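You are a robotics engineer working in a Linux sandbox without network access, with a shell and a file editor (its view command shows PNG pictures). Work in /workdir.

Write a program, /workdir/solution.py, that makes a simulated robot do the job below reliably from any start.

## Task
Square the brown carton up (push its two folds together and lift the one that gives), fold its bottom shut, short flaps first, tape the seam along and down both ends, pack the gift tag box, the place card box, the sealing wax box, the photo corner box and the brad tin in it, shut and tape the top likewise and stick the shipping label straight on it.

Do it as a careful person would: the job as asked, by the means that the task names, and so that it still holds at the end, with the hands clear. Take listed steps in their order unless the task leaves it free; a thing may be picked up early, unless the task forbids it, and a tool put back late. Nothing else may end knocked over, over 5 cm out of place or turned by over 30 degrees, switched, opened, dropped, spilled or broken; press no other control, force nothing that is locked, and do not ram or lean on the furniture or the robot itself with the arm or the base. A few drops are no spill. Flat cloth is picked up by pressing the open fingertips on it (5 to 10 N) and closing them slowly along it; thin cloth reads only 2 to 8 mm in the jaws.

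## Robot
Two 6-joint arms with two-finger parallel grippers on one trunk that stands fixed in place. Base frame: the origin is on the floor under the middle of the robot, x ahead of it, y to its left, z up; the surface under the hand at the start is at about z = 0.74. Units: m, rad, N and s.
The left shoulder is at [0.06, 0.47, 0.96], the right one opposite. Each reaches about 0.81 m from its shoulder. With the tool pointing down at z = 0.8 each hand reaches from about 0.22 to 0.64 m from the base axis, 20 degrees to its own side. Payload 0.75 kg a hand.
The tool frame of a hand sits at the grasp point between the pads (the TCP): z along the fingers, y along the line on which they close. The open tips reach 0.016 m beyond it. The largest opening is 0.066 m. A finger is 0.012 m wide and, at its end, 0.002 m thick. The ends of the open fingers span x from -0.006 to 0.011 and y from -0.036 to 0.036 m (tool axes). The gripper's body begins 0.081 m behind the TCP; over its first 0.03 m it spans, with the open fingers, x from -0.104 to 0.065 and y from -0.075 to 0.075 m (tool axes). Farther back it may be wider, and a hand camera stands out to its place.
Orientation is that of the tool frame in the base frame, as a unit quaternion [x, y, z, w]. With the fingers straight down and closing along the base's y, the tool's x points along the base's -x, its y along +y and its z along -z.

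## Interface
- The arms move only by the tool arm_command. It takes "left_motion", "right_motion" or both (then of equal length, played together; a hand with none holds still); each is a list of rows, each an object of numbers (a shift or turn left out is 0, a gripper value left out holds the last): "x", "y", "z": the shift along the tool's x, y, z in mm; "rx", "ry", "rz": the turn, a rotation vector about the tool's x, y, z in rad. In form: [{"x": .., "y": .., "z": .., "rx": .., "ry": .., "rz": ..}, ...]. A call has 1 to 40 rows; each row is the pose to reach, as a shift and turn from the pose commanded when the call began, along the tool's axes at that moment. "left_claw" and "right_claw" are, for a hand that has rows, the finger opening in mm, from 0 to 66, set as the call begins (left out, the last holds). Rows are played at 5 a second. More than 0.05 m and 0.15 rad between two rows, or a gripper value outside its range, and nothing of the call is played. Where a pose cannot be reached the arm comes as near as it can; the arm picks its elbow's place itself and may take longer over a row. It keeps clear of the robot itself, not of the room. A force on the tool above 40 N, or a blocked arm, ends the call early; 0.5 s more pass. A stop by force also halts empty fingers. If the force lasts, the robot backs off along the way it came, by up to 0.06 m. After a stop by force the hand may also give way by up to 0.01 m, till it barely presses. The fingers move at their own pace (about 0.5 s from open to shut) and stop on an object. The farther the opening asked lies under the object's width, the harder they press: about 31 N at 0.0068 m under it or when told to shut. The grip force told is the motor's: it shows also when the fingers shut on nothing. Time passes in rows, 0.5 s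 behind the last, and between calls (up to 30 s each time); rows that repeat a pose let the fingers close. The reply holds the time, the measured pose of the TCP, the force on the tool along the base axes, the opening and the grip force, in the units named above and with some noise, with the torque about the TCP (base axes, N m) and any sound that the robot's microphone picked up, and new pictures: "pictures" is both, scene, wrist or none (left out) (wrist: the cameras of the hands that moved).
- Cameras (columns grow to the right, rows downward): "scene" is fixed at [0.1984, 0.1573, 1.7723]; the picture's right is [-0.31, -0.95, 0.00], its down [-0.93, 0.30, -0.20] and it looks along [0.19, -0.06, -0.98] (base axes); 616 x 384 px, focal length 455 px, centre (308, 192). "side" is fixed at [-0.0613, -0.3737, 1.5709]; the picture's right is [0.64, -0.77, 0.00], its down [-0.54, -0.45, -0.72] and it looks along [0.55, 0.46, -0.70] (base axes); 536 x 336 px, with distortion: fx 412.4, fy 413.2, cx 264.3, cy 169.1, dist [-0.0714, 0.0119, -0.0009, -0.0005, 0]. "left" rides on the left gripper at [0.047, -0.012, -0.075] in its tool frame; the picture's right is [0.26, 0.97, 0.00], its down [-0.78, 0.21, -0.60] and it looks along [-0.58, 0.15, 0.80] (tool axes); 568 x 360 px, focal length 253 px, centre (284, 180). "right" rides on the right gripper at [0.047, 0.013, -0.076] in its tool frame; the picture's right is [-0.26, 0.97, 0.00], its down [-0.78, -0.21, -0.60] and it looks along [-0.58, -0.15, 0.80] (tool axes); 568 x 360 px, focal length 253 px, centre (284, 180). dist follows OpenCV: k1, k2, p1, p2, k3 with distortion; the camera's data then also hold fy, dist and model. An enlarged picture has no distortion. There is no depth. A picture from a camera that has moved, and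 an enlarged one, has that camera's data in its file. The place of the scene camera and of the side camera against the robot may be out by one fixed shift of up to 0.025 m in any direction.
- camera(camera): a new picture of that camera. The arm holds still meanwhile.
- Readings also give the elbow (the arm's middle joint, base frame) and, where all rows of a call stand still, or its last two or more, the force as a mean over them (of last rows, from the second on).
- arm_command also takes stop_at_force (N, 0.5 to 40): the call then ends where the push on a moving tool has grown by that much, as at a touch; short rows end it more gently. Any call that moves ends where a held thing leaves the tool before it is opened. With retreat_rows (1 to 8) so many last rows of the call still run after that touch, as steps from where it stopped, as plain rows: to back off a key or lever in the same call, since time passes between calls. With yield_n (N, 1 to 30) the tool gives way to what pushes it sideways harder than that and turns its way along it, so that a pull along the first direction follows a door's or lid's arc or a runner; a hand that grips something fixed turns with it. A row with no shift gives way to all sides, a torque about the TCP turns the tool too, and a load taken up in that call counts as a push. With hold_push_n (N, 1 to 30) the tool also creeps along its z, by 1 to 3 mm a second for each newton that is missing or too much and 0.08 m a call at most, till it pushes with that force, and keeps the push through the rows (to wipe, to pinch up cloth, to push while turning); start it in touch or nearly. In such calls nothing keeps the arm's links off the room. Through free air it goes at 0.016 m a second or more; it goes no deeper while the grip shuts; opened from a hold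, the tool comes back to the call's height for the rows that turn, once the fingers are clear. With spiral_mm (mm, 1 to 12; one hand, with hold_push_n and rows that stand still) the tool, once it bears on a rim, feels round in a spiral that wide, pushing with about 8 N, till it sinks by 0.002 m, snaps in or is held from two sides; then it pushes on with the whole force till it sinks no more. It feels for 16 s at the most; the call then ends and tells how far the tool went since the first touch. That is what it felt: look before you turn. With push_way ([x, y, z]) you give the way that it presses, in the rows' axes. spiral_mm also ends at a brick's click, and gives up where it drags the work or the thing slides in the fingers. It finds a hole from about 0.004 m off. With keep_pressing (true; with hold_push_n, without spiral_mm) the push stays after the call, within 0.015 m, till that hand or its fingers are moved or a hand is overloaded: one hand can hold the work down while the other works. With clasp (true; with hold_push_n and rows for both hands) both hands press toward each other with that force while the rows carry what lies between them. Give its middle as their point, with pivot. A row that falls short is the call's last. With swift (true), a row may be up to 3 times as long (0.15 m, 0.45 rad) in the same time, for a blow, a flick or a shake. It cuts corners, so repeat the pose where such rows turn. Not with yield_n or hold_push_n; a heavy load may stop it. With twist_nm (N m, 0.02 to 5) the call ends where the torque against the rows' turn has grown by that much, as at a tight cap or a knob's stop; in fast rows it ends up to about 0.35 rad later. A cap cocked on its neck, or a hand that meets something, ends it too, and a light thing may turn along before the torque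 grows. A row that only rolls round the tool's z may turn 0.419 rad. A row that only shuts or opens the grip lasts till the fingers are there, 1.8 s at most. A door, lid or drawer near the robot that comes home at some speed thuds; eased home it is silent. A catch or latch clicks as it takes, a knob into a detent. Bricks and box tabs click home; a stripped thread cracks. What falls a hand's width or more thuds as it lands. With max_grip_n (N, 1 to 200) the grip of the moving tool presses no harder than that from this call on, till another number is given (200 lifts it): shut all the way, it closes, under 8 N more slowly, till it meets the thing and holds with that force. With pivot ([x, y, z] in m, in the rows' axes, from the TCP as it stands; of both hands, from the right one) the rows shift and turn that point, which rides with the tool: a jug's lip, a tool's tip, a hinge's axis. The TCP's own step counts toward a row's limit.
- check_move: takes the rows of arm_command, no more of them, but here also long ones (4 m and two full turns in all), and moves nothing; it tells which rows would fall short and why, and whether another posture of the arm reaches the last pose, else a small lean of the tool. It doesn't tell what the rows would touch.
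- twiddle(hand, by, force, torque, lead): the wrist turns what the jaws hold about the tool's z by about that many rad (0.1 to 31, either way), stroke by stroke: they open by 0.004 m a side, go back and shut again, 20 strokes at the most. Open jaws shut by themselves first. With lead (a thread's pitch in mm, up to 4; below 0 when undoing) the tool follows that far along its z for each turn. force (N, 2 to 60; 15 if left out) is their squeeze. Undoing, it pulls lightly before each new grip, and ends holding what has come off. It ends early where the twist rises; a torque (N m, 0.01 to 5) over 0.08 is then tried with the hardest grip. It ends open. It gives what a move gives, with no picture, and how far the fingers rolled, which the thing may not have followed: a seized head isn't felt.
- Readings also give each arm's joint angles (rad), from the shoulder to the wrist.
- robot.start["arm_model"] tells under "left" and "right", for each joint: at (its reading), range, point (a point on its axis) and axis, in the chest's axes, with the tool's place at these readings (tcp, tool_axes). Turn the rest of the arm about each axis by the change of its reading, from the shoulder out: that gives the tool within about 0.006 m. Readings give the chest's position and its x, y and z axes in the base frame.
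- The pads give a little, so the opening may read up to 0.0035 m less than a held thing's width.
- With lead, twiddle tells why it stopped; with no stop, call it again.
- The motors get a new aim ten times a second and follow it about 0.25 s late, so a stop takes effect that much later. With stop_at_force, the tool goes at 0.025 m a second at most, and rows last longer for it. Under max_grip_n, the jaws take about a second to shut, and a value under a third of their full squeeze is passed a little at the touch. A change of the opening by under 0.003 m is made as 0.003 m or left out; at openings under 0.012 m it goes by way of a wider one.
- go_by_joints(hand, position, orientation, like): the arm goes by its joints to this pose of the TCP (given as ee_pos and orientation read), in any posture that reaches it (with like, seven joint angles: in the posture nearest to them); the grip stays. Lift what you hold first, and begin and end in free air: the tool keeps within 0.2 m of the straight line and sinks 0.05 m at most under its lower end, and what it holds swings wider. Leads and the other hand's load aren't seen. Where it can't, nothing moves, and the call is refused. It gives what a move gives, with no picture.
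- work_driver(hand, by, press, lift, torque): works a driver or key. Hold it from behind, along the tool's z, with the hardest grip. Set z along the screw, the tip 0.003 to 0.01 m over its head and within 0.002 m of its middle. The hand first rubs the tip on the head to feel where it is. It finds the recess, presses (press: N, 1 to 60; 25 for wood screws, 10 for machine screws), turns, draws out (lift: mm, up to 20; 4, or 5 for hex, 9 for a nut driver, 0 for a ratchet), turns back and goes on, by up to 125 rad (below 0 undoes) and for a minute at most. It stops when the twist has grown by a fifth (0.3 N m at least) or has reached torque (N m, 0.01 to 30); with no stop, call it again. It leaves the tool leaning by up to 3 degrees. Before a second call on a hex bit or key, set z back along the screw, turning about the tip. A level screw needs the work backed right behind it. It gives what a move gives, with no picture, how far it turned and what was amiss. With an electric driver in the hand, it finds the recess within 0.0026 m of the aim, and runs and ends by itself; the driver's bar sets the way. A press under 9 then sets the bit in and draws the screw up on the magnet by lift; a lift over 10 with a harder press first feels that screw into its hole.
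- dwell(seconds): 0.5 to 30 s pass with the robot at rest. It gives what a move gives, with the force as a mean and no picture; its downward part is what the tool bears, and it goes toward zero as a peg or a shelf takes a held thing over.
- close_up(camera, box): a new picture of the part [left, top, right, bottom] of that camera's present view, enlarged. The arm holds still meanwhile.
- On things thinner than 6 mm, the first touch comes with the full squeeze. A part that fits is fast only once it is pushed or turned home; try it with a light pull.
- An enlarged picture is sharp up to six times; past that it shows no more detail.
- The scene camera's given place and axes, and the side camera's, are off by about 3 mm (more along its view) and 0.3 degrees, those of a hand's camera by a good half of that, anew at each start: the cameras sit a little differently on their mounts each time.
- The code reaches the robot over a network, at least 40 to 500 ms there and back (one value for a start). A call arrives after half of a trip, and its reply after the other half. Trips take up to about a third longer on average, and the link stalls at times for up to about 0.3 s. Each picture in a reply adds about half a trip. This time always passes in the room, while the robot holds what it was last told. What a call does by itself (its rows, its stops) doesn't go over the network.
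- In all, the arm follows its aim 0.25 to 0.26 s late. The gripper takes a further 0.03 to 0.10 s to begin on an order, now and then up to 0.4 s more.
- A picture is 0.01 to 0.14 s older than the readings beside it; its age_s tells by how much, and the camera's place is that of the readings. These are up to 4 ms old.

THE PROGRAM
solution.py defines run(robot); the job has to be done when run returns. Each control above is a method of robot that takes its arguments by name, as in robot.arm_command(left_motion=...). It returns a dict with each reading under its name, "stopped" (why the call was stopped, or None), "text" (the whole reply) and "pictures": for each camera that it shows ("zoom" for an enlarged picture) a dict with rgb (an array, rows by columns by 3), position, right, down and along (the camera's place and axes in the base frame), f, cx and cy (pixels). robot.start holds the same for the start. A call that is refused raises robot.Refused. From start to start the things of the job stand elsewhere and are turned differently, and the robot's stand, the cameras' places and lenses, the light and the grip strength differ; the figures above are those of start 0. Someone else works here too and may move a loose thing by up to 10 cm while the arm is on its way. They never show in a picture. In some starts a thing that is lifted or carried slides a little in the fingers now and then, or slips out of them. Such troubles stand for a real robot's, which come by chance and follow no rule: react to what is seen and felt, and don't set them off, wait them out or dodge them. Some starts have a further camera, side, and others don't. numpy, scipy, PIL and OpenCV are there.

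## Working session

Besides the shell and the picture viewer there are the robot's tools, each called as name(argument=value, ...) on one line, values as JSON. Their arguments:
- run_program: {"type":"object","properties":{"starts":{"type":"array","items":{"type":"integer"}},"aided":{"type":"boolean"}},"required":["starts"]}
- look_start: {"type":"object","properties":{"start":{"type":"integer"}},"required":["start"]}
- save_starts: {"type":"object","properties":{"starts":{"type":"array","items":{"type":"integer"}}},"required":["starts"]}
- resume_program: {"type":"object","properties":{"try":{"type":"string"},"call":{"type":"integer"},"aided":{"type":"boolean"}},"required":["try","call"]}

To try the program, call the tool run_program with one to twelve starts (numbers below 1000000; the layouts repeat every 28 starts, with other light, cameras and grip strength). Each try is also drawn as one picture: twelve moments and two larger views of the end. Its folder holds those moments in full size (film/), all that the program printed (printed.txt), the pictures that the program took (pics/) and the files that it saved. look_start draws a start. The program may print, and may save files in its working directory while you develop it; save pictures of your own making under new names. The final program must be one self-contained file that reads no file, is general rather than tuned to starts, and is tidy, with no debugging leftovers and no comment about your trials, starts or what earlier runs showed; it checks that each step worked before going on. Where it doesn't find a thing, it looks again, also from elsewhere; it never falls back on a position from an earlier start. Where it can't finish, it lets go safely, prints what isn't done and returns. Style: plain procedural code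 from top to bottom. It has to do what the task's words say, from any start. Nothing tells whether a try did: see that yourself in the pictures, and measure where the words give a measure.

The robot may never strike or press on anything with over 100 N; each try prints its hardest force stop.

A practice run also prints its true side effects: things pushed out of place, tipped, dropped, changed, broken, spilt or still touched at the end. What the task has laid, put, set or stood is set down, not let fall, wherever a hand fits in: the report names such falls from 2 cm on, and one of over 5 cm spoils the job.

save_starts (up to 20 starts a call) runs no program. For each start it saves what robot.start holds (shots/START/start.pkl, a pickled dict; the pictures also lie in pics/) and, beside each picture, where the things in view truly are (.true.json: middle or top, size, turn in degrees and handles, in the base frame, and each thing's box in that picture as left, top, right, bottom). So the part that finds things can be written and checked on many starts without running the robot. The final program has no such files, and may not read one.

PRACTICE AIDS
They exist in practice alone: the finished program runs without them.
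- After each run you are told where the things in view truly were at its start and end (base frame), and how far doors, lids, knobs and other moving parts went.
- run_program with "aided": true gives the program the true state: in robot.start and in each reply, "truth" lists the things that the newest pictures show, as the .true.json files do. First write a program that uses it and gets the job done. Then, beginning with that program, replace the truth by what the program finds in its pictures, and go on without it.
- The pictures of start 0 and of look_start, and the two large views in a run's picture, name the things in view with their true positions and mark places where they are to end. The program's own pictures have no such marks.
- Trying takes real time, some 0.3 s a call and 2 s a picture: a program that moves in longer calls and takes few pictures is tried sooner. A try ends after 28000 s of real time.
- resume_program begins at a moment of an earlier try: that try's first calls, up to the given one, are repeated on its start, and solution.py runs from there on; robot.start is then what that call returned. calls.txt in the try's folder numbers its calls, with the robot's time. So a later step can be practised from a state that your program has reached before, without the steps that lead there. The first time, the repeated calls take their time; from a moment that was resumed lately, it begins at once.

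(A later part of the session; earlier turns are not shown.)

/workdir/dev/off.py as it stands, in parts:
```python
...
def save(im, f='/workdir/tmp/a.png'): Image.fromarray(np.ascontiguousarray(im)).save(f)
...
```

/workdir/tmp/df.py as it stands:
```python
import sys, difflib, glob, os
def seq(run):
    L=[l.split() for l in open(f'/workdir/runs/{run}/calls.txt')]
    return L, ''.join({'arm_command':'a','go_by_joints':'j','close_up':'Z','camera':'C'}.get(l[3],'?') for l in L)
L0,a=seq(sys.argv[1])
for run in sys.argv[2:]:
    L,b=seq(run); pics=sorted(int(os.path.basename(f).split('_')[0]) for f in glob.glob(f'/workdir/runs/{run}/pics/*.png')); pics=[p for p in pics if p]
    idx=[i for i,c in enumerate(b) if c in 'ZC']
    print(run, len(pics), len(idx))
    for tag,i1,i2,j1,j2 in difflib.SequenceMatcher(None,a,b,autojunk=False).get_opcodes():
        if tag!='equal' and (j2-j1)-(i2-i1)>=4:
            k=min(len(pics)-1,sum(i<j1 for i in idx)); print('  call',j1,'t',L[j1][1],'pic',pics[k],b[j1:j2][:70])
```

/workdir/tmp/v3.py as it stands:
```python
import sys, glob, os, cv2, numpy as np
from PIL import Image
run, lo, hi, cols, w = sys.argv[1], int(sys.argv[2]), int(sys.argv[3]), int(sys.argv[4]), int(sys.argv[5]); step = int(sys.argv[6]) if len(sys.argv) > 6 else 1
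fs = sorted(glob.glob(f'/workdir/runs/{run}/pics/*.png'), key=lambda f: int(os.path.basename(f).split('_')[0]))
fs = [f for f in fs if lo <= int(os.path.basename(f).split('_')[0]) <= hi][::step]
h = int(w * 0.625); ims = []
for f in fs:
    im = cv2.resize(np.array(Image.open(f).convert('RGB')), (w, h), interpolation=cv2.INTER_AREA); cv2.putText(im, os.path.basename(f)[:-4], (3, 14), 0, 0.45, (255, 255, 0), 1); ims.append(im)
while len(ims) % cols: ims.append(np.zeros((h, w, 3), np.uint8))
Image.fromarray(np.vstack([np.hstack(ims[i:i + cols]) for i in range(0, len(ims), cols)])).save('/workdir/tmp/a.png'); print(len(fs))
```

run_program(starts=[239,244,247,249,251,252,257,260,262,263,264,270], aided=false)

```text
start 239: the program ran to its end; ended at 1255 s after 841 calls; force stops 0; side effects: none; picture: runs/189_start239/film.png
truly, at the start (base frame, m): brown carton middle [0.436, 0.148, 0.742], turned -90.0 degrees; gift tag box middle [0.518, 0.432, 0.759], turned -94.0 degrees; brown carton inside top [0.394, 0.148, 0.818], turned -90.0 degrees; place card box middle [0.517, 0.342, 0.76], turned -88.0 degrees; sealing wax box middle [0.383, 0.433, 0.757], turned -88.0 degrees; photo corner box middle [0.407, 0.343, 0.758], turned -94.0 degrees; brad tin middle [0.327, 0.344, 0.756], turned -91.0 degrees; shipping label middle [0.365, -0.387, 0.815], turned -82.0 degrees; brown carton back bottom flap middle [0.35, -0.002, 0.751], turned to 0.0 degrees (shut 90.0, open 0.0); brown carton right bottom flap middle [0.354, -0.037, 0.744], turned to -0.0 degrees (shut 90.0, open 0.0); brown carton back wall middle [0.436, -0.002, 0.751], turned to 178.0 degrees (shut 90.0, open 0.0); brown carton front bottom flap middle [0.349, 0.148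, 0.742], turned to 0.0 degrees (shut 90.0, open 0.0); order tray middle [0.432, 0.388, 0.745], turned -91.0 degrees; brown carton left bottom flap middle [0.353, 0.183, 0.748], turned to 0.0 degrees (shut 90.0, open 0.0); brown carton left wall middle [0.436, 0.183, 0.748], turned to 2.0 degrees (shut 90.0, open 0.0); brown carton back top flap middle [0.522, -0.001, 0.751], turned to 0.0 degrees (shut 90.0, open 0.0)
truly, at the end (base frame, m): brown carton middle [0.382, 0.095, 0.79], turned -22.0 degrees; gift tag box middle [0.321, 0.02, 0.761], turned 160.0 degrees; brown carton inside top [0.354, 0.024, 0.748], turned -22.0 degrees; place card box middle [0.377, 0.003, 0.761], turned 160.0 degrees; sealing wax box middle [0.353, 0.02, 0.786], turned 161.0 degrees; photo corner box middle [0.362, 0.044, 0.811], turned 160.0 degrees; brad tin middle [0.339, -0.01, 0.809], turned 160.0 degrees; shipping label middle [0.349, 0.008, 0.84], turned -112.0 degrees; label feeder middle [0.391, -0.383, 0.777], turned -82.0 degrees
truly, parts that move: brown carton back bottom flap turns from 90 (shut) to 0 (open) degrees: 0 at the start, -1.5 to 90.5 on the way, 90 at the end; brown carton right bottom flap turns from 90 (shut) to 0 (open) degrees: -0 at the start, -0 to 162.3 on the way, 89.7 at the end; brown carton back wall turns from 90 (shut) to 0 (open) degrees: 178 at the start, 55.6 to 178 on the way, 92.6 at the end; brown carton front bottom flap turns from 90 (shut) to 0 (open) degrees: 0 at the start, -1.3 to 90.4 on the way, 90 at the end; brown carton left bottom flap turns from 90 (shut) to 0 (open) degrees: 0 at the start, 0 to 160.5 on the way, 89.7 at the end; brown carton left wall turns from 90 (shut) to 0 (open) degrees: 2 at the start, 2 to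 124.4 on the way, 87.4 at the end; brown carton back top flap turns from 90 (shut) to 0 (open) degrees: 0 at the start, -1.7 to 90.4 on the way, 90.4 at the end; brown carton left top flap turns from 90 (shut) to 0 (open) degrees: 0 at the start, 0 to 158.1 on the way, 90.4 at the end

start 244: the program ran to its end; ended at 1439 s after 831 calls; force stops 0; side effects: none; picture: runs/189_start244/film.png
truly, at the start (base frame, m): brown carton middle [0.48, 0.043, 0.742], turned -101.0 degrees; gift tag box middle [0.565, 0.33, 0.759], turned -93.0 degrees; brown carton inside top [0.438, 0.051, 0.818], turned -101.0 degrees; place card box middle [0.565, 0.24, 0.76], turned -87.0 degrees; sealing wax box middle [0.43, 0.33, 0.757], turned -87.0 degrees; photo corner box middle [0.455, 0.24, 0.758], turned -93.0 degrees; brad tin middle [0.375, 0.24, 0.756], turned -90.0 degrees; shipping label middle [0.511, -0.458, 0.815], turned -91.0 degrees; brown carton back bottom flap middle [0.367, -0.088, 0.751], turned to 0.0 degrees (shut 90.0, open 0.0); brown carton left bottom flap middle [0.405, 0.093, 0.748], turned to 0.0 degrees (shut 90.0, open 0.0); order tray middle [0.48, 0.285, 0.745], turned -90.0 degrees; brown carton back wall middle [0.452, -0.104, 0.751], turned to 178.0 degrees (shut 90.0, open 0.0); brown carton front bottom flap middle [0.395, 0.059, 0.742], turned to 0.0 degrees (shut 90.0, open 0.0); brown carton left wall middle [0.486, 0.078, 0.748], turned to 2.0 degrees (shut 90.0, open 0.0); brown carton back top flap middle [0.537, -0.12, 0.751], turned to 0.0 degrees (shut 90.0, open 0.0); brown carton front top flap middle [0.564, 0.027, 0.742], turned to 0.0 degrees (shut 90.0, open 0.0)
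truly, at the end (base frame, m): brown carton middle [0.405, 0.097, 0.79], turned -21.0 degrees; gift tag box middle [0.346, 0.021, 0.761], turned 160.0 degrees; brown carton inside top [0.378, 0.025, 0.748], turned -21.0 degrees; place card box middle [0.402, 0.002, 0.761], turned 161.0 degrees; sealing wax box middle [0.376, 0.017, 0.786], turned 161.0 degrees; photo corner box middle [0.387, 0.043, 0.811], turned 161.0 degrees; brad tin middle [0.369, -0.011, 0.81], turned 161.0 degrees; shipping label middle [0.371, 0.01, 0.84], turned -111.0 degrees
truly, parts that move: brown carton back bottom flap turns from 90 (shut) to 0 (open) degrees: 0 at the start, -1.5 to 90.5 on the way, 90 at the end; brown carton left bottom flap turns from 90 (shut) to 0 (open) degrees: 0 at the start, 0 to 156.4 on the way, 89.7 at the end; brown carton back wall turns from 90 (shut) to 0 (open) degrees: 178 at the start, 55.6 to 178 on the way, 92.6 at the end; brown carton front bottom flap turns from 90 (shut) to 0 (open) degrees: 0 at the start, -1.4 to 90.4 on the way, 90 at the end; brown carton left wall turns from 90 (shut) to 0 (open) degrees: 2 at the start, 2 to 124.4 on the way, 87.4 at the end; brown carton back top flap turns from 90 (shut) to 0 (open) degrees: 0 at the start, -0.7 to 90.4 on the way, 90.3 at the end; brown carton front top flap turns from 90 (shut) to 0 (open) degrees: 0 at the start, -0.5 to 90.5 on the way, 90.4 at the end; brown carton left top flap turns from 90 (shut) to 0 (open) degrees: 0 at the start, 0 to 160.7 on the way, 95.3 at the end

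start 247: the program ran to its end; ended at 1576 s after 862 calls; force stops 1, the hardest at 40 N; side effects: none; picture: runs/189_start247/film.png
truly, at the start (base frame, m): brown carton middle [0.406, 0.085, 0.742], turned -82.0 degrees; gift tag box middle [0.52, 0.39, 0.759], turned -93.0 degrees; brown carton inside top [0.364, 0.079, 0.818], turned -82.0 degrees; place card box middle [0.52, 0.3, 0.76], turned -87.0 degrees; sealing wax box middle [0.385, 0.39, 0.757], turned -87.0 degrees; photo corner box middle [0.41, 0.3, 0.758], turned -93.0 degrees; brad tin middle [0.33, 0.3, 0.756], turned -90.0 degrees; shipping label middle [0.358, -0.416, 0.815], turned -86.0 degrees; brown carton back bottom flap middle [0.342, -0.076, 0.751], turned to 0.0 degrees (shut 90.0, open 0.0); brown carton front bottom flap middle [0.32, 0.073, 0.742], turned to 0.0 degrees (shut 90.0, open 0.0); brown carton left bottom flap middle [0.319, 0.108, 0.748], turned to 0.0 degrees (shut 90.0, open 0.0); brown carton back wall middle [0.428, -0.063, 0.751], turned to 178.0 degrees (shut 90.0, open 0.0); brown carton left wall middle [0.401, 0.12, 0.748], turned to 2.0 degrees (shut 90.0, open 0.0); order tray middle [0.435, 0.345, 0.745], turned -90.0 degrees; brown carton back top flap middle [0.513, -0.05, 0.751], turned to 0.0 degrees (shut 90.0, open 0.0); brown carton front top flap middle [0.491, 0.098, 0.742], turned to 0.0 degrees (shut 90.0, open 0.0)
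truly, at the end (base frame, m): brown carton middle [0.389, 0.146, 0.79], turned -21.0 degrees; brown carton inside top [0.361, 0.074, 0.748], turned -21.0 degrees; place card box middle [0.387, 0.05, 0.761], turned 161.0 degrees; sealing wax box middle [0.362, 0.068, 0.786], turned 162.0 degrees; photo corner box middle [0.37, 0.095, 0.811], turned 164.0 degrees; brad tin middle [0.354, 0.039, 0.809], turned 163.0 degrees; shipping label middle [0.356, 0.059, 0.84], turned -111.0 degrees; label feeder middle [0.384, -0.414, 0.777], turned -86.0 degrees
truly, parts that move: brown carton back bottom flap turns from 90 (shut) to 0 (open) degrees: 0 at the start, -1.5 to 90.6 on the way, 90 at the end; brown carton front bottom flap turns from 90 (shut) to 0 (open) degrees: 0 at the start, -1.4 to 90.6 on the way, 90 at the end; brown carton left bottom flap turns from 90 (shut) to 0 (open) degrees: 0 at the start, 0 to 160.8 on the way, 89.7 at the end; brown carton back wall turns from 90 (shut) to 0 (open) degrees: 178 at the start, 54.1 to 178 on the way, 92.6 at the end; brown carton left wall turns from 90 (shut) to 0 (open) degrees: 2 at the start, 2 to 125.9 on the way, 87.4 at the end; brown carton back top flap turns from 90 (shut) to 0 (open) degrees: 0 at the start, -1.5 to 90.5 on the way, 90.4 at the end; brown carton front top flap turns from 90 (shut) to 0 (open) degrees: 0 at the start, -0.6 to 90.4 on the way, 90.4 at the end; brown carton left top flap turns from 90 (shut) to 0 (open) degrees: 0 at the start, 0 to 160.9 on the way, 93.7 at the end

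start 249: the program ran to its end; ended at 1677 s after 958 calls; force stops 0; side effects: order tape gun on the floor; picture: runs/189_start249/film.png
truly, at the start (base frame, m): gift tag box middle [0.57, 0.29, 0.759], turned -93.0 degrees; brown carton inside top [0.417, -0.029, 0.818], turned -81.0 degrees; place card box middle [0.57, 0.2, 0.76], turned -87.0 degrees; sealing wax box middle [0.435, 0.29, 0.757], turned -87.0 degrees; photo corner box middle [0.46, 0.2, 0.758], turned -93.0 degrees; brad tin middle [0.38, 0.2, 0.756], turned -90.0 degrees; shipping label middle [0.525, -0.532, 0.815], turned -116.0 degrees; brown carton back bottom flap middle [0.397, -0.185, 0.751], turned to 0.0 degrees (shut 90.0, open 0.0); brown carton front bottom flap middle [0.373, -0.037, 0.742], turned to 0.0 degrees (shut 90.0, open 0.0); brown carton left bottom flap middle [0.371, -0.001, 0.748], turned to 0.0 degrees (shut 90.0, open 0.0); brown carton back wall middle [0.482, -0.171, 0.751], turned to 178.0 degrees (shut 90.0, open 0.0); brown carton left wall middle [0.453, 0.012, 0.748], turned to 2.0 degrees (shut 90.0, open 0.0); brown carton left top flap middle [0.534, 0.025, 0.748], turned to 0.0 degrees (shut 90.0, open 0.0); brown carton back top flap middle [0.567, -0.157, 0.751], turned to 0.0 degrees (shut 90.0, open 0.0); brown carton front top flap middle [0.543, -0.009, 0.742], turned to 0.0 degrees (shut 90.0, open 0.0)
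truly, at the end (base frame, m): brown carton middle [0.44, 0.019, 0.79], turned -41.0 degrees; gift tag box middle [0.36, -0.034, 0.76], turned 138.0 degrees; brown carton inside top [0.39, -0.04, 0.748], turned -41.0 degrees; place card box middle [0.407, -0.068, 0.761], turned 141.0 degrees; sealing wax box middle [0.388, -0.045, 0.786], turned 142.0 degrees; photo corner box middle [0.402, -0.025, 0.811], turned 142.0 degrees; brad tin middle [0.367, -0.068, 0.809], turned 166.0 degrees; shipping label middle [0.525, -0.532, 0.815], turned -116.0 degrees; label feeder middle [0.548, -0.544, 0.777], turned -116.0 degrees
truly, parts that move: brown carton back bottom flap turns from 90 (shut) to 0 (open) degrees: 0 at the start, -1.5 to 90.6 on the way, 90 at the end; brown carton front bottom flap turns from 90 (shut) to 0 (open) degrees: 0 at the start, -1.4 to 90.5 on the way, 90 at the end; brown carton left bottom flap turns from 90 (shut) to 0 (open) degrees: 0 at the start, 0 to 165.9 on the way, 89.7 at the end; brown carton back wall turns from 90 (shut) to 0 (open) degrees: 178 at the start, 56 to 178 on the way, 92.6 at the end; brown carton left wall turns from 90 (shut) to 0 (open) degrees: 2 at the start, 2 to 124 on the way, 87.4 at the end; brown carton left top flap turns from 90 (shut) to 0 (open) degrees: 0 at the start, 0 to 164.7 on the way, 95.1 at the end; brown carton back top flap turns from 90 (shut) to 0 (open) degrees: 0 at the start, -0.3 to 90.4 on the way, 90.2 at the end; brown carton front top flap turns from 90 (shut) to 0 (open) degrees: 0 at the start, -0.4 to 90.5 on the way, 90.4 at the end
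Stopped, as the left hand cannot reach [0.84 0.17 0.88]. Not done: taping its top from the other end, sticking the label on, putting the tape gun back.

start 251: the program ran to its end; ended at 1409 s after 849 calls; force stops 0; side effects: none; picture: runs/189_start251/film.png
truly, at the start (base frame, m): brown carton middle [0.476, 0.025, 0.742], turned -91.0 degrees; gift tag box middle [0.568, 0.329, 0.759], turned -96.0 degrees; brown carton inside top [0.434, 0.026, 0.818], turned -91.0 degrees; place card box middle [0.564, 0.24, 0.76], turned -90.0 degrees; sealing wax box middle [0.434, 0.336, 0.757], turned -90.0 degrees; photo corner box middle [0.455, 0.245, 0.758], turned -96.0 degrees; brad tin middle [0.375, 0.248, 0.756], turned -93.0 degrees; shipping label middle [0.493, -0.509, 0.815], turned -73.0 degrees; brown carton back bottom flap middle [0.386, -0.123, 0.751], turned to 0.0 degrees (shut 90.0, open 0.0); brown carton front bottom flap middle [0.39, 0.027, 0.742], turned to 0.0 degrees (shut 90.0, open 0.0); brown carton left bottom flap middle [0.394, 0.062, 0.748], turned to 0.0 degrees (shut 90.0, open 0.0); order tray middle [0.482, 0.288, 0.745], turned -93.0 degrees; brown carton back wall middle [0.473, -0.125, 0.751], turned to 178.0 degrees (shut 90.0, open 0.0); brown carton left wall middle [0.477, 0.06, 0.748], turned to 2.0 degrees (shut 90.0, open 0.0); brown carton back top flap middle [0.559, -0.127, 0.751], turned to 0.0 degrees (shut 90.0, open 0.0); brown carton front top flap middle [0.562, 0.023, 0.742], turned to 0.0 degrees (shut 90.0, open 0.0)
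truly, at the end (base frame, m): brown carton middle [0.407, 0.084, 0.79], turned -22.0 degrees; gift tag box middle [0.349, 0.013, 0.761], turned 160.0 degrees; brown carton inside top [0.379, 0.013, 0.748], turned -22.0 degrees; place card box middle [0.402, -0.008, 0.761], turned 159.0 degrees; sealing wax box middle [0.384, 0.003, 0.786], turned 161.0 degrees; photo corner box middle [0.35, 0.023, 0.798], turned 161.0 degrees; brad tin middle [0.36, -0.035, 0.808], turned 158.0 degrees; shipping label middle [0.376, -0.004, 0.84], turned -111.0 degrees; label feeder middle [0.518, -0.501, 0.777], turned -73.0 degrees
truly, parts that move: brown carton back bottom flap turns from 90 (shut) to 0 (open) degrees: 0 at the start, -1.5 to 90.5 on the way, 90 at the end; brown carton front bottom flap turns from 90 (shut) to 0 (open) degrees: 0 at the start, -1.3 to 90.5 on the way, 90 at the end; brown carton left bottom flap turns from 90 (shut) to 0 (open) degrees: 0 at the start, 0 to 161 on the way, 89.7 at the end; brown carton back wall turns from 90 (shut) to 0 (open) degrees: 178 at the start, 56.1 to 178 on the way, 92.6 at the end; brown carton left wall turns from 90 (shut) to 0 (open) degrees: 2 at the start, 2 to 123.9 on the way, 87.4 at the end; brown carton back top flap turns from 90 (shut) to 0 (open) degrees: 0 at the start, -0.2 to 90.4 on the way, 90.4 at the end; brown carton front top flap turns from 90 (shut) to 0 (open) degrees: 0 at the start, -0.8 to 90.4 on the way, 90.3 at the end; brown carton left top flap turns from 90 (shut) to 0 (open) degrees: 0 at the start, 0 to 165.2 on the way, 91.6 at the end

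start 252: the program ran to its end; ended at 1375 s after 879 calls; force stops 0; side effects: none; picture: runs/189_start252/film.png
truly, at the start (base frame, m): brown carton middle [0.39, 0.1, 0.742], turned -76.0 degrees; gift tag box middle [0.537, 0.411, 0.759], turned -97.0 degrees; brown carton inside top [0.349, 0.089, 0.818], turned -76.0 degrees; place card box middle [0.531, 0.322, 0.76], turned -91.0 degrees; sealing wax box middle [0.402, 0.42, 0.757], turned -91.0 degrees; photo corner box middle [0.421, 0.329, 0.758], turned -97.0 degrees; brad tin middle [0.341, 0.334, 0.756], turned -94.0 degrees; shipping label middle [0.472, -0.36, 0.815], turned -111.0 degrees; brown carton back bottom flap middle [0.344, -0.067, 0.751], turned to 0.0 degrees (shut 90.0, open 0.0); brown carton back wall middle [0.427, -0.045, 0.751], turned to 178.0 degrees (shut 90.0, open 0.0); brown carton front bottom flap middle [0.306, 0.078, 0.742], turned to 0.0 degrees (shut 90.0, open 0.0); brown carton back top flap middle [0.511, -0.024, 0.751], turned to 0.0 degrees (shut 90.0, open 0.0); brown carton left bottom flap middle [0.301, 0.113, 0.748], turned to 0.0 degrees (shut 90.0, open 0.0); brown carton left wall middle [0.381, 0.134, 0.748], turned to 2.0 degrees (shut 90.0, open 0.0); blue tape gun middle [0.456, -0.21, 0.769], turned -1.0 degrees; brown carton front top flap middle [0.474, 0.121, 0.742], turned to 0.0 degrees (shut 90.0, open 0.0)
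truly, at the end (base frame, m): brown carton middle [0.387, 0.146, 0.79], turned -20.0 degrees; gift tag box middle [0.329, 0.07, 0.761], turned 162.0 degrees; brown carton inside top [0.36, 0.074, 0.748], turned -20.0 degrees; place card box middle [0.384, 0.05, 0.761], turned 162.0 degrees; sealing wax box middle [0.363, 0.066, 0.786], turned 162.0 degrees; photo corner box middle [0.369, 0.093, 0.811], turned 163.0 degrees; brad tin middle [0.352, 0.041, 0.809], turned 159.0 degrees; shipping label middle [0.358, 0.055, 0.84], turned -111.0 degrees
truly, parts that move: brown carton back bottom flap turns from 90 (shut) to 0 (open) degrees: 0 at the start, -1.5 to 90.5 on the way, 90 at the end; brown carton back wall turns from 90 (shut) to 0 (open) degrees: 178 at the start, 55.5 to 178 on the way, 92.6 at the end; brown carton front bottom flap turns from 90 (shut) to 0 (open) degrees: 0 at the start, -1.4 to 90.4 on the way, 90 at the end; brown carton back top flap turns from 90 (shut) to 0 (open) degrees: 0 at the start, -1.5 to 90.4 on the way, 90.4 at the end; brown carton left bottom flap turns from 90 (shut) to 0 (open) degrees: 0 at the start, 0 to 160.2 on the way, 89.7 at the end; brown carton left wall turns from 90 (shut) to 0 (open) degrees: 2 at the start, 2 to 124.5 on the way, 87.4 at the end; brown carton front top flap turns from 90 (shut) to 0 (open) degrees: 0 at the start, -0.3 to 90.5 on the way, 90.4 at the end; brown carton left top flap turns from 90 (shut) to 0 (open) degrees: 0 at the start, 0 to 162.2 on the way, 96 at the end

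start 257: the program ran to its end; ended at 1617 s after 906 calls; force stops 0; side effects: none; picture: runs/189_start257/film.png
truly, at the start (base frame, m): brown carton middle [0.43, 0.09, 0.742], turned -90.0 degrees; gift tag box middle [0.52, 0.39, 0.759], turned -93.0 degrees; brown carton inside top [0.388, 0.09, 0.818], turned -90.0 degrees; place card box middle [0.52, 0.3, 0.76], turned -87.0 degrees; sealing wax box middle [0.385, 0.39, 0.757], turned -87.0 degrees; photo corner box middle [0.41, 0.3, 0.758], turned -93.0 degrees; brad tin middle [0.33, 0.3, 0.756], turned -90.0 degrees; shipping label middle [0.414, -0.425, 0.815], turned -90.0 degrees; brown carton back bottom flap middle [0.344, -0.06, 0.751], turned to 0.0 degrees (shut 90.0, open 0.0); brown carton right bottom flap middle [0.348, -0.095, 0.744], turned to -0.0 degrees (shut 90.0, open 0.0); brown carton front bottom flap middle [0.344, 0.09, 0.742], turned to 0.0 degrees (shut 90.0, open 0.0); brown carton back wall middle [0.43, -0.06, 0.751], turned to 178.0 degrees (shut 90.0, open 0.0); brown carton left bottom flap middle [0.348, 0.125, 0.748], turned to 0.0 degrees (shut 90.0, open 0.0); order tray middle [0.435, 0.345, 0.745], turned -90.0 degrees; brown carton left wall middle [0.43, 0.125, 0.748], turned to 2.0 degrees (shut 90.0, open 0.0); brown carton back top flap middle [0.517, -0.06, 0.751], turned to 0.0 degrees (shut 90.0, open 0.0)
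truly, at the end (base frame, m): brown carton middle [0.392, 0.137, 0.79], turned -20.0 degrees; gift tag box middle [0.333, 0.057, 0.761], turned 165.0 degrees; brown carton inside top [0.366, 0.065, 0.748], turned -20.0 degrees; place card box middle [0.394, 0.041, 0.761], turned 164.0 degrees; sealing wax box middle [0.365, 0.059, 0.786], turned 163.0 degrees; photo corner box middle [0.374, 0.084, 0.811], turned 160.0 degrees; brad tin middle [0.355, 0.035, 0.809], turned 160.0 degrees; shipping label middle [0.362, 0.05, 0.84], turned -110.0 degrees; label feeder middle [0.44, -0.425, 0.777], turned -90.0 degrees
truly, parts that move: brown carton back bottom flap turns from 90 (shut) to 0 (open) degrees: 0 at the start, -1.5 to 90.7 on the way, 90 at the end; brown carton right bottom flap turns from 90 (shut) to 0 (open) degrees: -0 at the start, -0 to 167.7 on the way, 89.7 at the end; brown carton front bottom flap turns from 90 (shut) to 0 (open) degrees: 0 at the start, -1.4 to 90.7 on the way, 90 at the end; brown carton back wall turns from 90 (shut) to 0 (open) degrees: 178 at the start, 55.4 to 178 on the way, 92.6 at the end; brown carton left bottom flap turns from 90 (shut) to 0 (open) degrees: 0 at the start, 0 to 161.7 on the way, 89.7 at the end; brown carton left wall turns from 90 (shut) to 0 (open) degrees: 2 at the start, 2 to 124.6 on the way, 87.4 at the end; brown carton back top flap turns from 90 (shut) to 0 (open) degrees: 0 at the start, -0.3 to 90.4 on the way, 90.3 at the end; brown carton front top flap turns from 90 (shut) to 0 (open) degrees: 0 at the start, 0 to 90.5 on the way, 90.4 at the end

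start 260: the program ran to its end; ended at 1393 s after 877 calls; force stops 0; side effects: none; picture: runs/189_start260/film.png
truly, at the start (base frame, m): brown carton middle [0.48, 0.19, 0.742], turned -90.0 degrees; gift tag box middle [0.57, 0.49, 0.759], turned -93.0 degrees; brown carton inside top [0.438, 0.19, 0.818], turned -90.0 degrees; place card box middle [0.57, 0.4, 0.76], turned -87.0 degrees; sealing wax box middle [0.435, 0.49, 0.757], turned -87.0 degrees; photo corner box middle [0.46, 0.4, 0.758], turned -93.0 degrees; brad tin middle [0.38, 0.4, 0.756], turned -90.0 degrees; shipping label middle [0.464, -0.325, 0.815], turned -90.0 degrees; brown carton back bottom flap middle [0.394, 0.04, 0.751], turned to 0.0 degrees (shut 90.0, open 0.0); brown carton back wall middle [0.48, 0.04, 0.751], turned to 178.0 degrees (shut 90.0, open 0.0); brown carton front bottom flap middle [0.394, 0.19, 0.742], turned to 0.0 degrees (shut 90.0, open 0.0); brown carton left bottom flap middle [0.398, 0.225, 0.748], turned to 0.0 degrees (shut 90.0, open 0.0); order tray middle [0.485, 0.445, 0.745], turned -90.0 degrees; blue tape gun middle [0.496, -0.165, 0.769], turned 0.0 degrees; brown carton back top flap middle [0.567, 0.04, 0.751], turned to 0.0 degrees (shut 90.0, open 0.0); brown carton left wall middle [0.48, 0.225, 0.748], turned to 2.0 degrees (shut 90.0, open 0.0)
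truly, at the end (base frame, m): gift tag box middle [0.332, 0.079, 0.761], turned 157.0 degrees; brown carton inside top [0.363, 0.081, 0.748], turned -21.0 degrees; place card box middle [0.387, 0.059, 0.761], turned 161.0 degrees; sealing wax box middle [0.362, 0.075, 0.786], turned 161.0 degrees; photo corner box middle [0.373, 0.1, 0.812], turned 160.0 degrees; brad tin middle [0.352, 0.044, 0.809], turned 161.0 degrees; shipping label middle [0.361, 0.063, 0.84], turned -113.0 degrees; order tray middle [0.485, 0.445, 0.745], turned -90.0 degrees
truly, parts that move: brown carton back bottom flap turns from 90 (shut) to 0 (open) degrees: 0 at the start, -1.5 to 90.6 on the way, 90 at the end; brown carton back wall turns from 90 (shut) to 0 (open) degrees: 178 at the start, 53.8 to 178 on the way, 92.6 at the end; brown carton front bottom flap turns from 90 (shut) to 0 (open) degrees: 0 at the start, -1.4 to 90.6 on the way, 90 at the end; brown carton left bottom flap turns from 90 (shut) to 0 (open) degrees: 0 at the start, -0.1 to 161.9 on the way, 89.7 at the end; brown carton back top flap turns from 90 (shut) to 0 (open) degrees: 0 at the start, -1.5 to 90.4 on the way, 90.4 at the end; brown carton left wall turns from 90 (shut) to 0 (open) degrees: 2 at the start, 2 to 126.2 on the way, 87.4 at the end; brown carton front top flap turns from 90 (shut) to 0 (open) degrees: 0 at the start, -0.3 to 90.5 on the way, 90.5 at the end; brown carton left top flap turns from 90 (shut) to 0 (open) degrees: 0 at the start, 0 to 164.2 on the way, 97 at the end

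start 262: the program ran to its end; ended at 1508 s after 871 calls; force stops 0; side effects: none; picture: runs/189_start262/film.png
truly, at the start (base frame, m): brown carton middle [0.494, 0.116, 0.742], turned -87.0 degrees; gift tag box middle [0.609, 0.429, 0.759], turned -90.0 degrees; brown carton inside top [0.452, 0.114, 0.818], turned -87.0 degrees; place card box middle [0.615, 0.339, 0.76], turned -84.0 degrees; sealing wax box middle [0.475, 0.421, 0.757], turned -84.0 degrees; photo corner box middle [0.505, 0.333, 0.758], turned -90.0 degrees; brad tin middle [0.425, 0.328, 0.756], turned -87.0 degrees; shipping label middle [0.566, -0.38, 0.815], turned -105.0 degrees; brown carton back bottom flap middle [0.415, -0.038, 0.751], turned to 0.0 degrees (shut 90.0, open 0.0); order tray middle [0.527, 0.379, 0.745], turned -87.0 degrees; brown carton front bottom flap middle [0.408, 0.112, 0.742], turned to 0.0 degrees (shut 90.0, open 0.0); brown carton left bottom flap middle [0.411, 0.147, 0.748], turned to 0.0 degrees (shut 90.0, open 0.0); brown carton back wall middle [0.501, -0.034, 0.751], turned to 178.0 degrees (shut 90.0, open 0.0); brown carton left wall middle [0.493, 0.151, 0.748], turned to 2.0 degrees (shut 90.0, open 0.0); brown carton left top flap middle [0.575, 0.155, 0.748], turned to 0.0 degrees (shut 90.0, open 0.0); brown carton back top flap middle [0.587, -0.03, 0.751], turned to 0.0 degrees (shut 90.0, open 0.0)
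truly, at the end (base frame, m): brown carton middle [0.422, 0.128, 0.79], turned -20.0 degrees; gift tag box middle [0.364, 0.05, 0.761], turned 161.0 degrees; brown carton inside top [0.395, 0.055, 0.748], turned -20.0 degrees; place card box middle [0.42, 0.035, 0.761], turned 162.0 degrees; sealing wax box middle [0.398, 0.052, 0.786], turned 163.0 degrees; photo corner box middle [0.405, 0.073, 0.811], turned 163.0 degrees; brad tin middle [0.388, 0.021, 0.809], turned 170.0 degrees; shipping label middle [0.388, 0.042, 0.84], turned -110.0 degrees
truly, parts that move: brown carton back bottom flap turns from 90 (shut) to 0 (open) degrees: 0 at the start, -1.5 to 90.6 on the way, 90 at the end; brown carton front bottom flap turns from 90 (shut) to 0 (open) degrees: 0 at the start, -1.4 to 90.5 on the way, 90 at the end; brown carton left bottom flap turns from 90 (shut) to 0 (open) degrees: 0 at the start, 0 to 159.1 on the way, 89.7 at the end; brown carton back wall turns from 90 (shut) to 0 (open) degrees: 178 at the start, 56.1 to 178 on the way, 92.6 at the end; brown carton left wall turns from 90 (shut) to 0 (open) degrees: 2 at the start, 2 to 123.9 on the way, 87.4 at the end; brown carton left top flap turns from 90 (shut) to 0 (open) degrees: 0 at the start, 0 to 162.9 on the way, 93.8 at the end; brown carton back top flap turns from 90 (shut) to 0 (open) degrees: 0 at the start, -0.1 to 90.4 on the way, 90.4 at the end; brown carton front top flap turns from 90 (shut) to 0 (open) degrees: 0 at the start, -0.7 to 90.4 on the way, 90.4 at the end

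start 263: the program ran to its end; ended at 1511 s after 922 calls; force stops 0; side effects: none; picture: runs/189_start263/film.png
truly, at the start (base frame, m): brown carton middle [0.43, 0.09, 0.742], turned -90.0 degrees; gift tag box middle [0.304, 0.262, 0.759], turned 87.0 degrees; brown carton inside top [0.388, 0.09, 0.818], turned -90.0 degrees; place card box middle [0.304, 0.352, 0.76], turned 93.0 degrees; sealing wax box middle [0.439, 0.262, 0.757], turned 93.0 degrees; photo corner box middle [0.414, 0.352, 0.758], turned 87.0 degrees; brad tin middle [0.494, 0.352, 0.756], turned 90.0 degrees; shipping label middle [0.369, -0.461, 0.815], turned -60.0 degrees; order tray middle [0.389, 0.307, 0.745], turned 90.0 degrees; brown carton back bottom flap middle [0.344, -0.06, 0.751], turned to 0.0 degrees (shut 90.0, open 0.0); brown carton front bottom flap middle [0.344, 0.09, 0.742], turned to 0.0 degrees (shut 90.0, open 0.0); brown carton left bottom flap middle [0.348, 0.125, 0.748], turned to 0.0 degrees (shut 90.0, open 0.0); brown carton back wall middle [0.43, -0.06, 0.751], turned to 178.0 degrees (shut 90.0, open 0.0); brown carton left wall middle [0.43, 0.125, 0.748], turned to 2.0 degrees (shut 90.0, open 0.0); brown carton left top flap middle [0.513, 0.125, 0.748], turned to 0.0 degrees (shut 90.0, open 0.0); brown carton back top flap middle [0.517, -0.06, 0.751], turned to 0.0 degrees (shut 90.0, open 0.0)
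truly, at the end (base frame, m): brown carton middle [0.393, 0.057, 0.79], turned -21.0 degrees; gift tag box middle [0.327, -0.021, 0.761], turned -15.0 degrees; place card box middle [0.39, -0.036, 0.761], turned -17.0 degrees; sealing wax box middle [0.354, -0.017, 0.787], turned -20.0 degrees; photo corner box middle [0.369, 0.002, 0.812], turned -20.0 degrees; brad tin middle [0.35, -0.052, 0.809], turned -21.0 degrees; shipping label middle [0.358, -0.029, 0.84], turned -111.0 degrees; label feeder middle [0.391, -0.448, 0.777], turned -60.0 degrees
truly, parts that move: brown carton back bottom flap turns from 90 (shut) to 0 (open) degrees: 0 at the start, -1.5 to 90.8 on the way, 90 at the end; brown carton front bottom flap turns from 90 (shut) to 0 (open) degrees: 0 at the start, -1.5 to 90.7 on the way, 90 at the end; brown carton left bottom flap turns from 90 (shut) to 0 (open) degrees: 0 at the start, 0 to 160.3 on the way, 89.7 at the end; brown carton back wall turns from 90 (shut) to 0 (open) degrees: 178 at the start, 52.3 to 178 on the way, 92.6 at the end; brown carton left wall turns from 90 (shut) to 0 (open) degrees: 2 at the start, 2 to 127.7 on the way, 87.4 at the end; brown carton left top flap turns from 90 (shut) to 0 (open) degrees: 0 at the start, 0 to 163.9 on the way, 95.7 at the end; brown carton back top flap turns from 90 (shut) to 0 (open) degrees: 0 at the start, -1.3 to 90.4 on the way, 90.4 at the end; brown carton front top flap turns from 90 (shut) to 0 (open) degrees: 0 at the start, -0.1 to 90.5 on the way, 90.4 at the end

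start 264: the program ran to its end; ended at 1555 s after 836 calls; force stops 0; side effects: none; picture: runs/189_start264/film.png
truly, at the start (base frame, m): brown carton middle [0.443, 0.088, 0.742], turned -105.0 degrees; gift tag box middle [0.519, 0.372, 0.759], turned -93.0 degrees; brown carton inside top [0.403, 0.099, 0.818], turned -105.0 degrees; place card box middle [0.519, 0.282, 0.76], turned -87.0 degrees; sealing wax box middle [0.384, 0.373, 0.757], turned -87.0 degrees; photo corner box middle [0.409, 0.282, 0.758], turned -93.0 degrees; brad tin middle [0.329, 0.283, 0.756], turned -90.0 degrees; shipping label middle [0.341, -0.436, 0.815], turned -102.0 degrees; brown carton back bottom flap middle [0.32, -0.034, 0.751], turned to 0.0 degrees (shut 90.0, open 0.0); brown carton back wall middle [0.404, -0.056, 0.751], turned to 178.0 degrees (shut 90.0, open 0.0); brown carton front bottom flap middle [0.36, 0.111, 0.742], turned to 0.0 degrees (shut 90.0, open 0.0); brown carton back top flap middle [0.487, -0.079, 0.751], turned to 0.0 degrees (shut 90.0, open 0.0); brown carton left bottom flap middle [0.373, 0.144, 0.748], turned to 0.0 degrees (shut 90.0, open 0.0); brown carton left wall middle [0.452, 0.122, 0.748], turned to 2.0 degrees (shut 90.0, open 0.0); brown carton front top flap middle [0.526, 0.065, 0.742], turned to 0.0 degrees (shut 90.0, open 0.0); brown carton left top flap middle [0.532, 0.1, 0.748], turned to 0.0 degrees (shut 90.0, open 0.0)
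truly, at the end (base frame, m): brown carton middle [0.394, 0.107, 0.79], turned -21.0 degrees; gift tag box middle [0.325, 0.035, 0.762], turned 160.0 degrees; brown carton inside top [0.365, 0.036, 0.748], turned -21.0 degrees; place card box middle [0.39, 0.016, 0.761], turned 160.0 degrees; sealing wax box middle [0.369, 0.032, 0.786], turned 159.0 degrees; photo corner box middle [0.374, 0.056, 0.811], turned 158.0 degrees; brad tin middle [0.352, 0.007, 0.808], turned 156.0 degrees; shipping label middle [0.361, 0.017, 0.84], turned -112.0 degrees; label feeder middle [0.366, -0.441, 0.777], turned -102.0 degrees
truly, parts that move: brown carton back bottom flap turns from 90 (shut) to 0 (open) degrees: 0 at the start, -1.5 to 90.8 on the way, 90 at the end; brown carton back wall turns from 90 (shut) to 0 (open) degrees: 178 at the start, 55.5 to 178 on the way, 90.9 at the end; brown carton front bottom flap turns from 90 (shut) to 0 (open) degrees: 0 at the start, -1.3 to 90.8 on the way, 90 at the end; brown carton back top flap turns from 90 (shut) to 0 (open) degrees: 0 at the start, -0.4 to 90.5 on the way, 90.4 at the end; brown carton left bottom flap turns from 90 (shut) to 0 (open) degrees: 0 at the start, 0 to 163.8 on the way, 89.7 at the end; brown carton left wall turns from 90 (shut) to 0 (open) degrees: 2 at the start, 2 to 124.5 on the way, 89.1 at the end; brown carton front top flap turns from 90 (shut) to 0 (open) degrees: 0 at the start, -1.1 to 90.5 on the way, 90.4 at the end; brown carton left top flap turns from 90 (shut) to 0 (open) degrees: 0 at the start, 0 to 140.2 on the way, 91.1 at the end

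start 270: the program ran to its end; ended at 1277 s after 842 calls; force stops 0; side effects: none; picture: runs/189_start270/film.png
truly, at the start (base frame, m): brown carton middle [0.419, 0.068, 0.742], turned -113.0 degrees; gift tag box middle [0.343, 0.289, 0.759], turned 85.0 degrees; brown carton inside top [0.38, 0.085, 0.818], turned -113.0 degrees; place card box middle [0.347, 0.379, 0.76], turned 91.0 degrees; sealing wax box middle [0.478, 0.284, 0.757], turned 91.0 degrees; photo corner box middle [0.457, 0.375, 0.758], turned 85.0 degrees; brad tin middle [0.537, 0.372, 0.756], turned 88.0 degrees; shipping label middle [0.39, -0.417, 0.815], turned -109.0 degrees; brown carton back bottom flap middle [0.281, -0.037, 0.751], turned to 0.0 degrees (shut 90.0, open 0.0); brown carton right bottom flap middle [0.271, -0.071, 0.744], turned to -0.0 degrees (shut 90.0, open 0.0); brown carton back wall middle [0.361, -0.07, 0.751], turned to 178.0 degrees (shut 90.0, open 0.0); brown carton right wall middle [0.347, -0.103, 0.744], turned to 2.0 degrees (shut 90.0, open 0.0); order tray middle [0.43, 0.331, 0.745], turned 88.0 degrees; brown carton front bottom flap middle [0.339, 0.102, 0.742], turned to 0.0 degrees (shut 90.0, open 0.0); brown carton left bottom flap middle [0.356, 0.133, 0.748], turned to 0.0 degrees (shut 90.0, open 0.0); brown carton back top flap middle [0.441, -0.103, 0.751], turned to 0.0 degrees (shut 90.0, open 0.0)
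truly, at the end (base frame, m): gift tag box middle [0.328, 0.053, 0.761], turned -18.0 degrees; brown carton inside top [0.361, 0.058, 0.748], turned -21.0 degrees; place card box middle [0.388, 0.035, 0.761], turned -18.0 degrees; sealing wax box middle [0.36, 0.051, 0.786], turned -18.0 degrees; photo corner box middle [0.369, 0.078, 0.811], turned -18.0 degrees; brad tin middle [0.353, 0.023, 0.809], turned -21.0 degrees; shipping label middle [0.353, 0.042, 0.84], turned -110.0 degrees; label feeder middle [0.414, -0.426, 0.777], turned -109.0 degrees
truly, parts that move: brown carton back bottom flap turns from 90 (shut) to 0 (open) degrees: 0 at the start, -1.5 to 90.7 on the way, 90 at the end; brown carton right bottom flap turns from 90 (shut) to 0 (open) degrees: -0 at the start, -0 to 163.3 on the way, 89.7 at the end; brown carton back wall turns from 90 (shut) to 0 (open) degrees: 178 at the start, 56.8 to 178 on the way, 92.6 at the end; brown carton right wall turns from 90 (shut) to 0 (open) degrees: 2 at the start, 2 to 123.2 on the way, 87.4 at the end; brown carton front bottom flap turns from 90 (shut) to 0 (open) degrees: 0 at the start, -1.4 to 90.7 on the way, 90 at the end; brown carton left bottom flap turns from 90 (shut) to 0 (open) degrees: 0 at the start, 0 to 160.4 on the way, 89.7 at the end; brown carton back top flap turns from 90 (shut) to 0 (open) degrees: 0 at the start, -0.3 to 90.4 on the way, 90.3 at the end; brown carton left wall turns from 90 (shut) to 0 (open) degrees: 2 at the start, 2 to 123.2 on the way, 87.4 at the end
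```

```bash
cd /workdir; cmp solution.py runs/189_start239/solution.py && echo same; for d in runs/189_*; do [ -s $d/printed.txt ] && echo "$d: $(cat $d/printed.txt)"; done; python3 tmp/v4.py 189 249 && python3 -c "
from PIL import Image
im=Image.open('tmp/a.png'); w=184
out=Image.new('RGB',(6*w,im.size[1])); out.paste(im.crop((0,0,4*w,im.size[1])),(0,0)); out.paste(im.crop((5*w,0,7*w,im.size[1])),(4*w,0)); out.save('tmp/b.png')"; python3 tmp/df.py 189_start244 189_start249 2>&1 | cut -c1-140; ls runs/189_start249/pics | grep png | sort -n | awk -F_ '$1>690 && $1<860' | sed 's/.png//' | tr '\n' ' '
```

```text
same
runs/189_start249: Stopped, as the left hand cannot reach [0.84 0.17 0.88]. Not done: taping its top from the other end, sticking the label on, putting the tape gun back.
189_start249 262 262
  call 52 t 70.7 pic 68 jjaZaaaaaZjjaZaaaaaaaaaaaaaaaaaaaaajjZjjj
  call 139 t 213.0 pic 171 aZaaaaaaaajjZ
  call 435 t 676.6 pic 487 ZZjaZaaaaaaaaajZjaCZjZZjaCjZjaCaaaaZjjZjaaaaaaajjZZjaCaaaaaZjjZjaaaaaa
  call 573 t 876.8 pic 629 ZaaaaajZja
  call 584 t 891.9 pic 641 Zaaa
  call 735 t 1124.1 pic 797 ZjjjaZaaaa
  call 810 t 1252.6 pic 874 ZjaCjZjaCjZjaCjZjaCjZjaCjZZZZZZjaCjZjaCjZjaCjZjaCjZjaCjZZZZZZjaCjZjaCj
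699_zoom 703_zoom 709_zoom 710_zoom 711_zoom 712_zoom 716_right 724_right 725_zoom 729_right 730_zoom 735_zoom 745_right 746_zoom 756_right 757_zoom 766_right 767_zoom 777_right 778_zoom 780_right 781_zoom 788_zoom 789_zoom 793_right 796_zoom 797_zoom 802_zoom 808_zoom 813_zoom 817_zoom 822_zoom 826_zoom 831_zoom 835_zoom 839_zoom 840_zoom 841_zoom 846_right 854_right 855_zoom 857_right 858_zoom 
```

View /workdir/tmp/b.png

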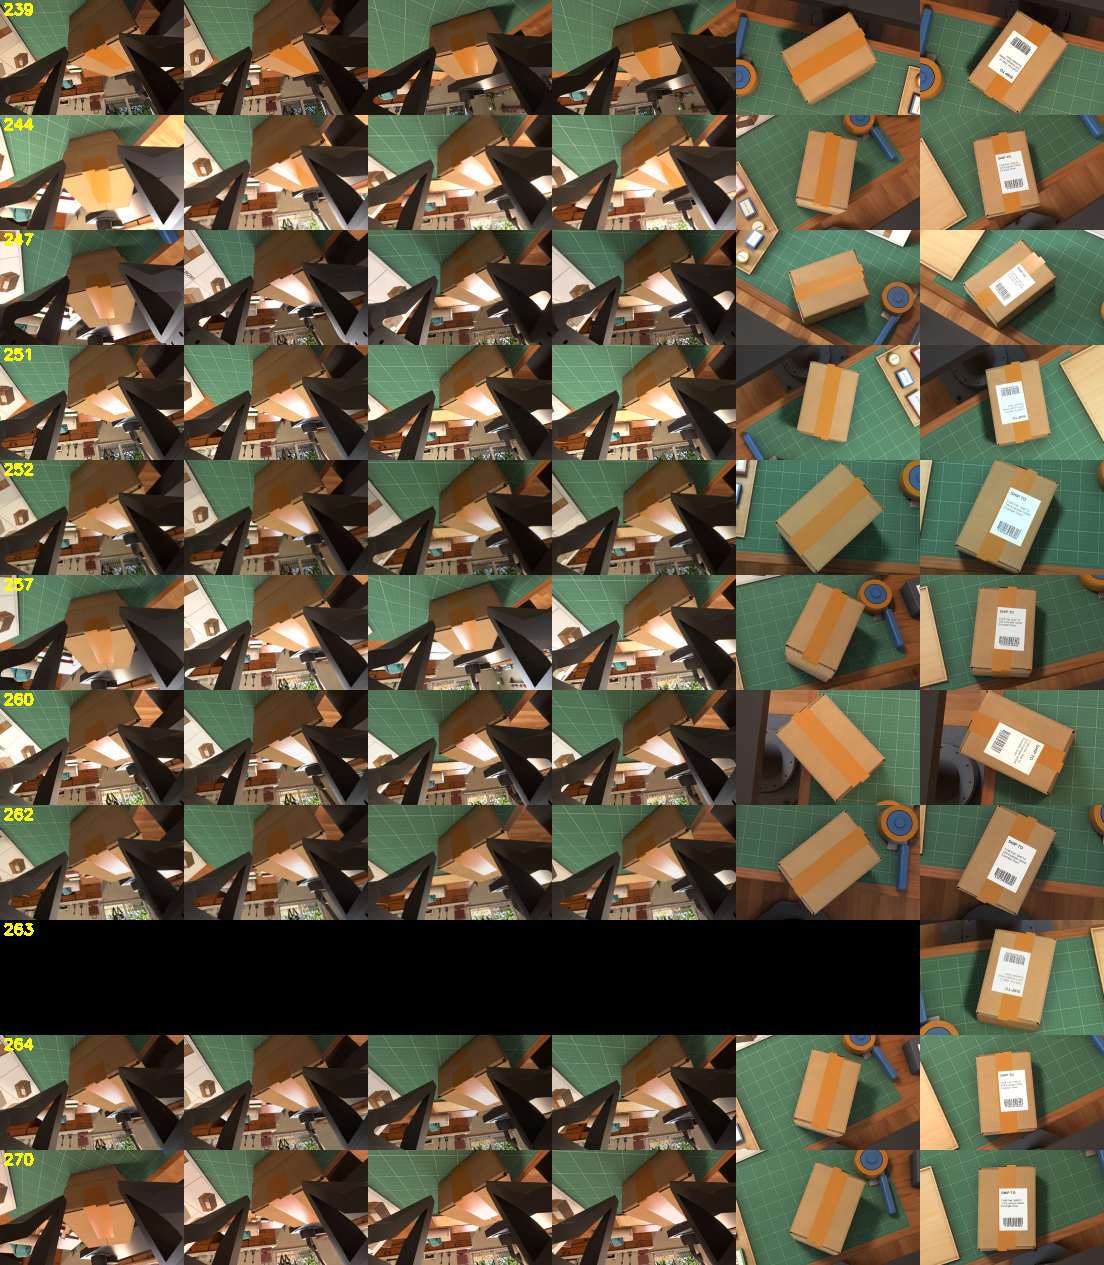

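```bash
cd /workdir && cmp solution.py runs/189_start239/solution.py && echo same && tail -25 runs/189_start249/printed.txt && timeout 60 python3 tmp/v3.py 189_start249 839 875 8 200; ls -la tmp/a.png
```

```text
same
Stopped, as the left hand cannot reach [0.84 0.17 0.88]. Not done: taping its top from the other end, sticking the label on, putting the tape gun back.
15
-rw-r--r-- 1 agent agent 593809 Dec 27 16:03 tmp/a.png
```

```bash
cd /workdir && cat tmp/v4.py | head -50; ls runs/189_start263 runs/189_start263/film; ls runs/189_start263/pics | tail -5
```

```text
import sys, glob, os, cv2, json, numpy as np
from PIL import Image
rows = []; w, h = 184, 115
for run in sorted(glob.glob(f'/workdir/runs/{sys.argv[1]}_start*')):
    if run[-3:] in sys.argv[2:]: continue
    fs = sorted(glob.glob(run + '/pics/*.png'), key=lambda f: int(os.path.basename(f).split('_')[0])); pick = []
    num = [int(os.path.basename(f).split('_')[0]) for f in fs]
    for k, f in enumerate(fs):
        if f.endswith('right.png') and k > 20 and 'zoom' in fs[k-1] and 'zoom' in fs[k-2] and num[k-1] - num[k-2] == 1:
            j = json.load(open(f[:-3] + 'json')); im = np.array(Image.open(f).convert('RGB')).astype(int)
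            if j['position'][1] > -0.25 and 0.88 < j["position"][2] < 1.08 and j['along'][2] < -0.2 and (im[..., 2] > im[..., 0] + 25).mean() < 0.02 and num[k]-num[k-1] < 7: pick.append(k)
    ld = lambda f: cv2.resize(np.array(Image.open(f).convert('RGB')), (w, h), interpolation=cv2.INTER_AREA)
    ims = [ld(fs[k]) for k in pick[:5]]
    ims += [np.zeros((h, w, 3), np.uint8)] * (5 - len(ims)) + [ld(fs[pick[1] - 1]) if len(pick) > 1 else np.zeros((h, w, 3), np.uint8), ld(fs[-3])]
    row = np.hstack(ims); cv2.putText(row, run[-3:], (3, 14), 0, 0.5, (255, 255, 0), 2); rows.append(row)
Image.fromarray(np.vstack(rows)).save('/workdir/tmp/a.png')
runs/189_start263:
calls.txt
film
film.png
pics
printed.txt
solution.py

runs/189_start263/film:
00_0s.png
01_41s.png
02_86s.png
03_139s.png
04_229s.png
05_359s.png
06_499s.png
07_657s.png
08_811s.png
09_998s.png
10_1232s.png
11_1511s.png
985_zoom.png
986_zoom.json
986_zoom.png
987_zoom.json
987_zoom.png
```

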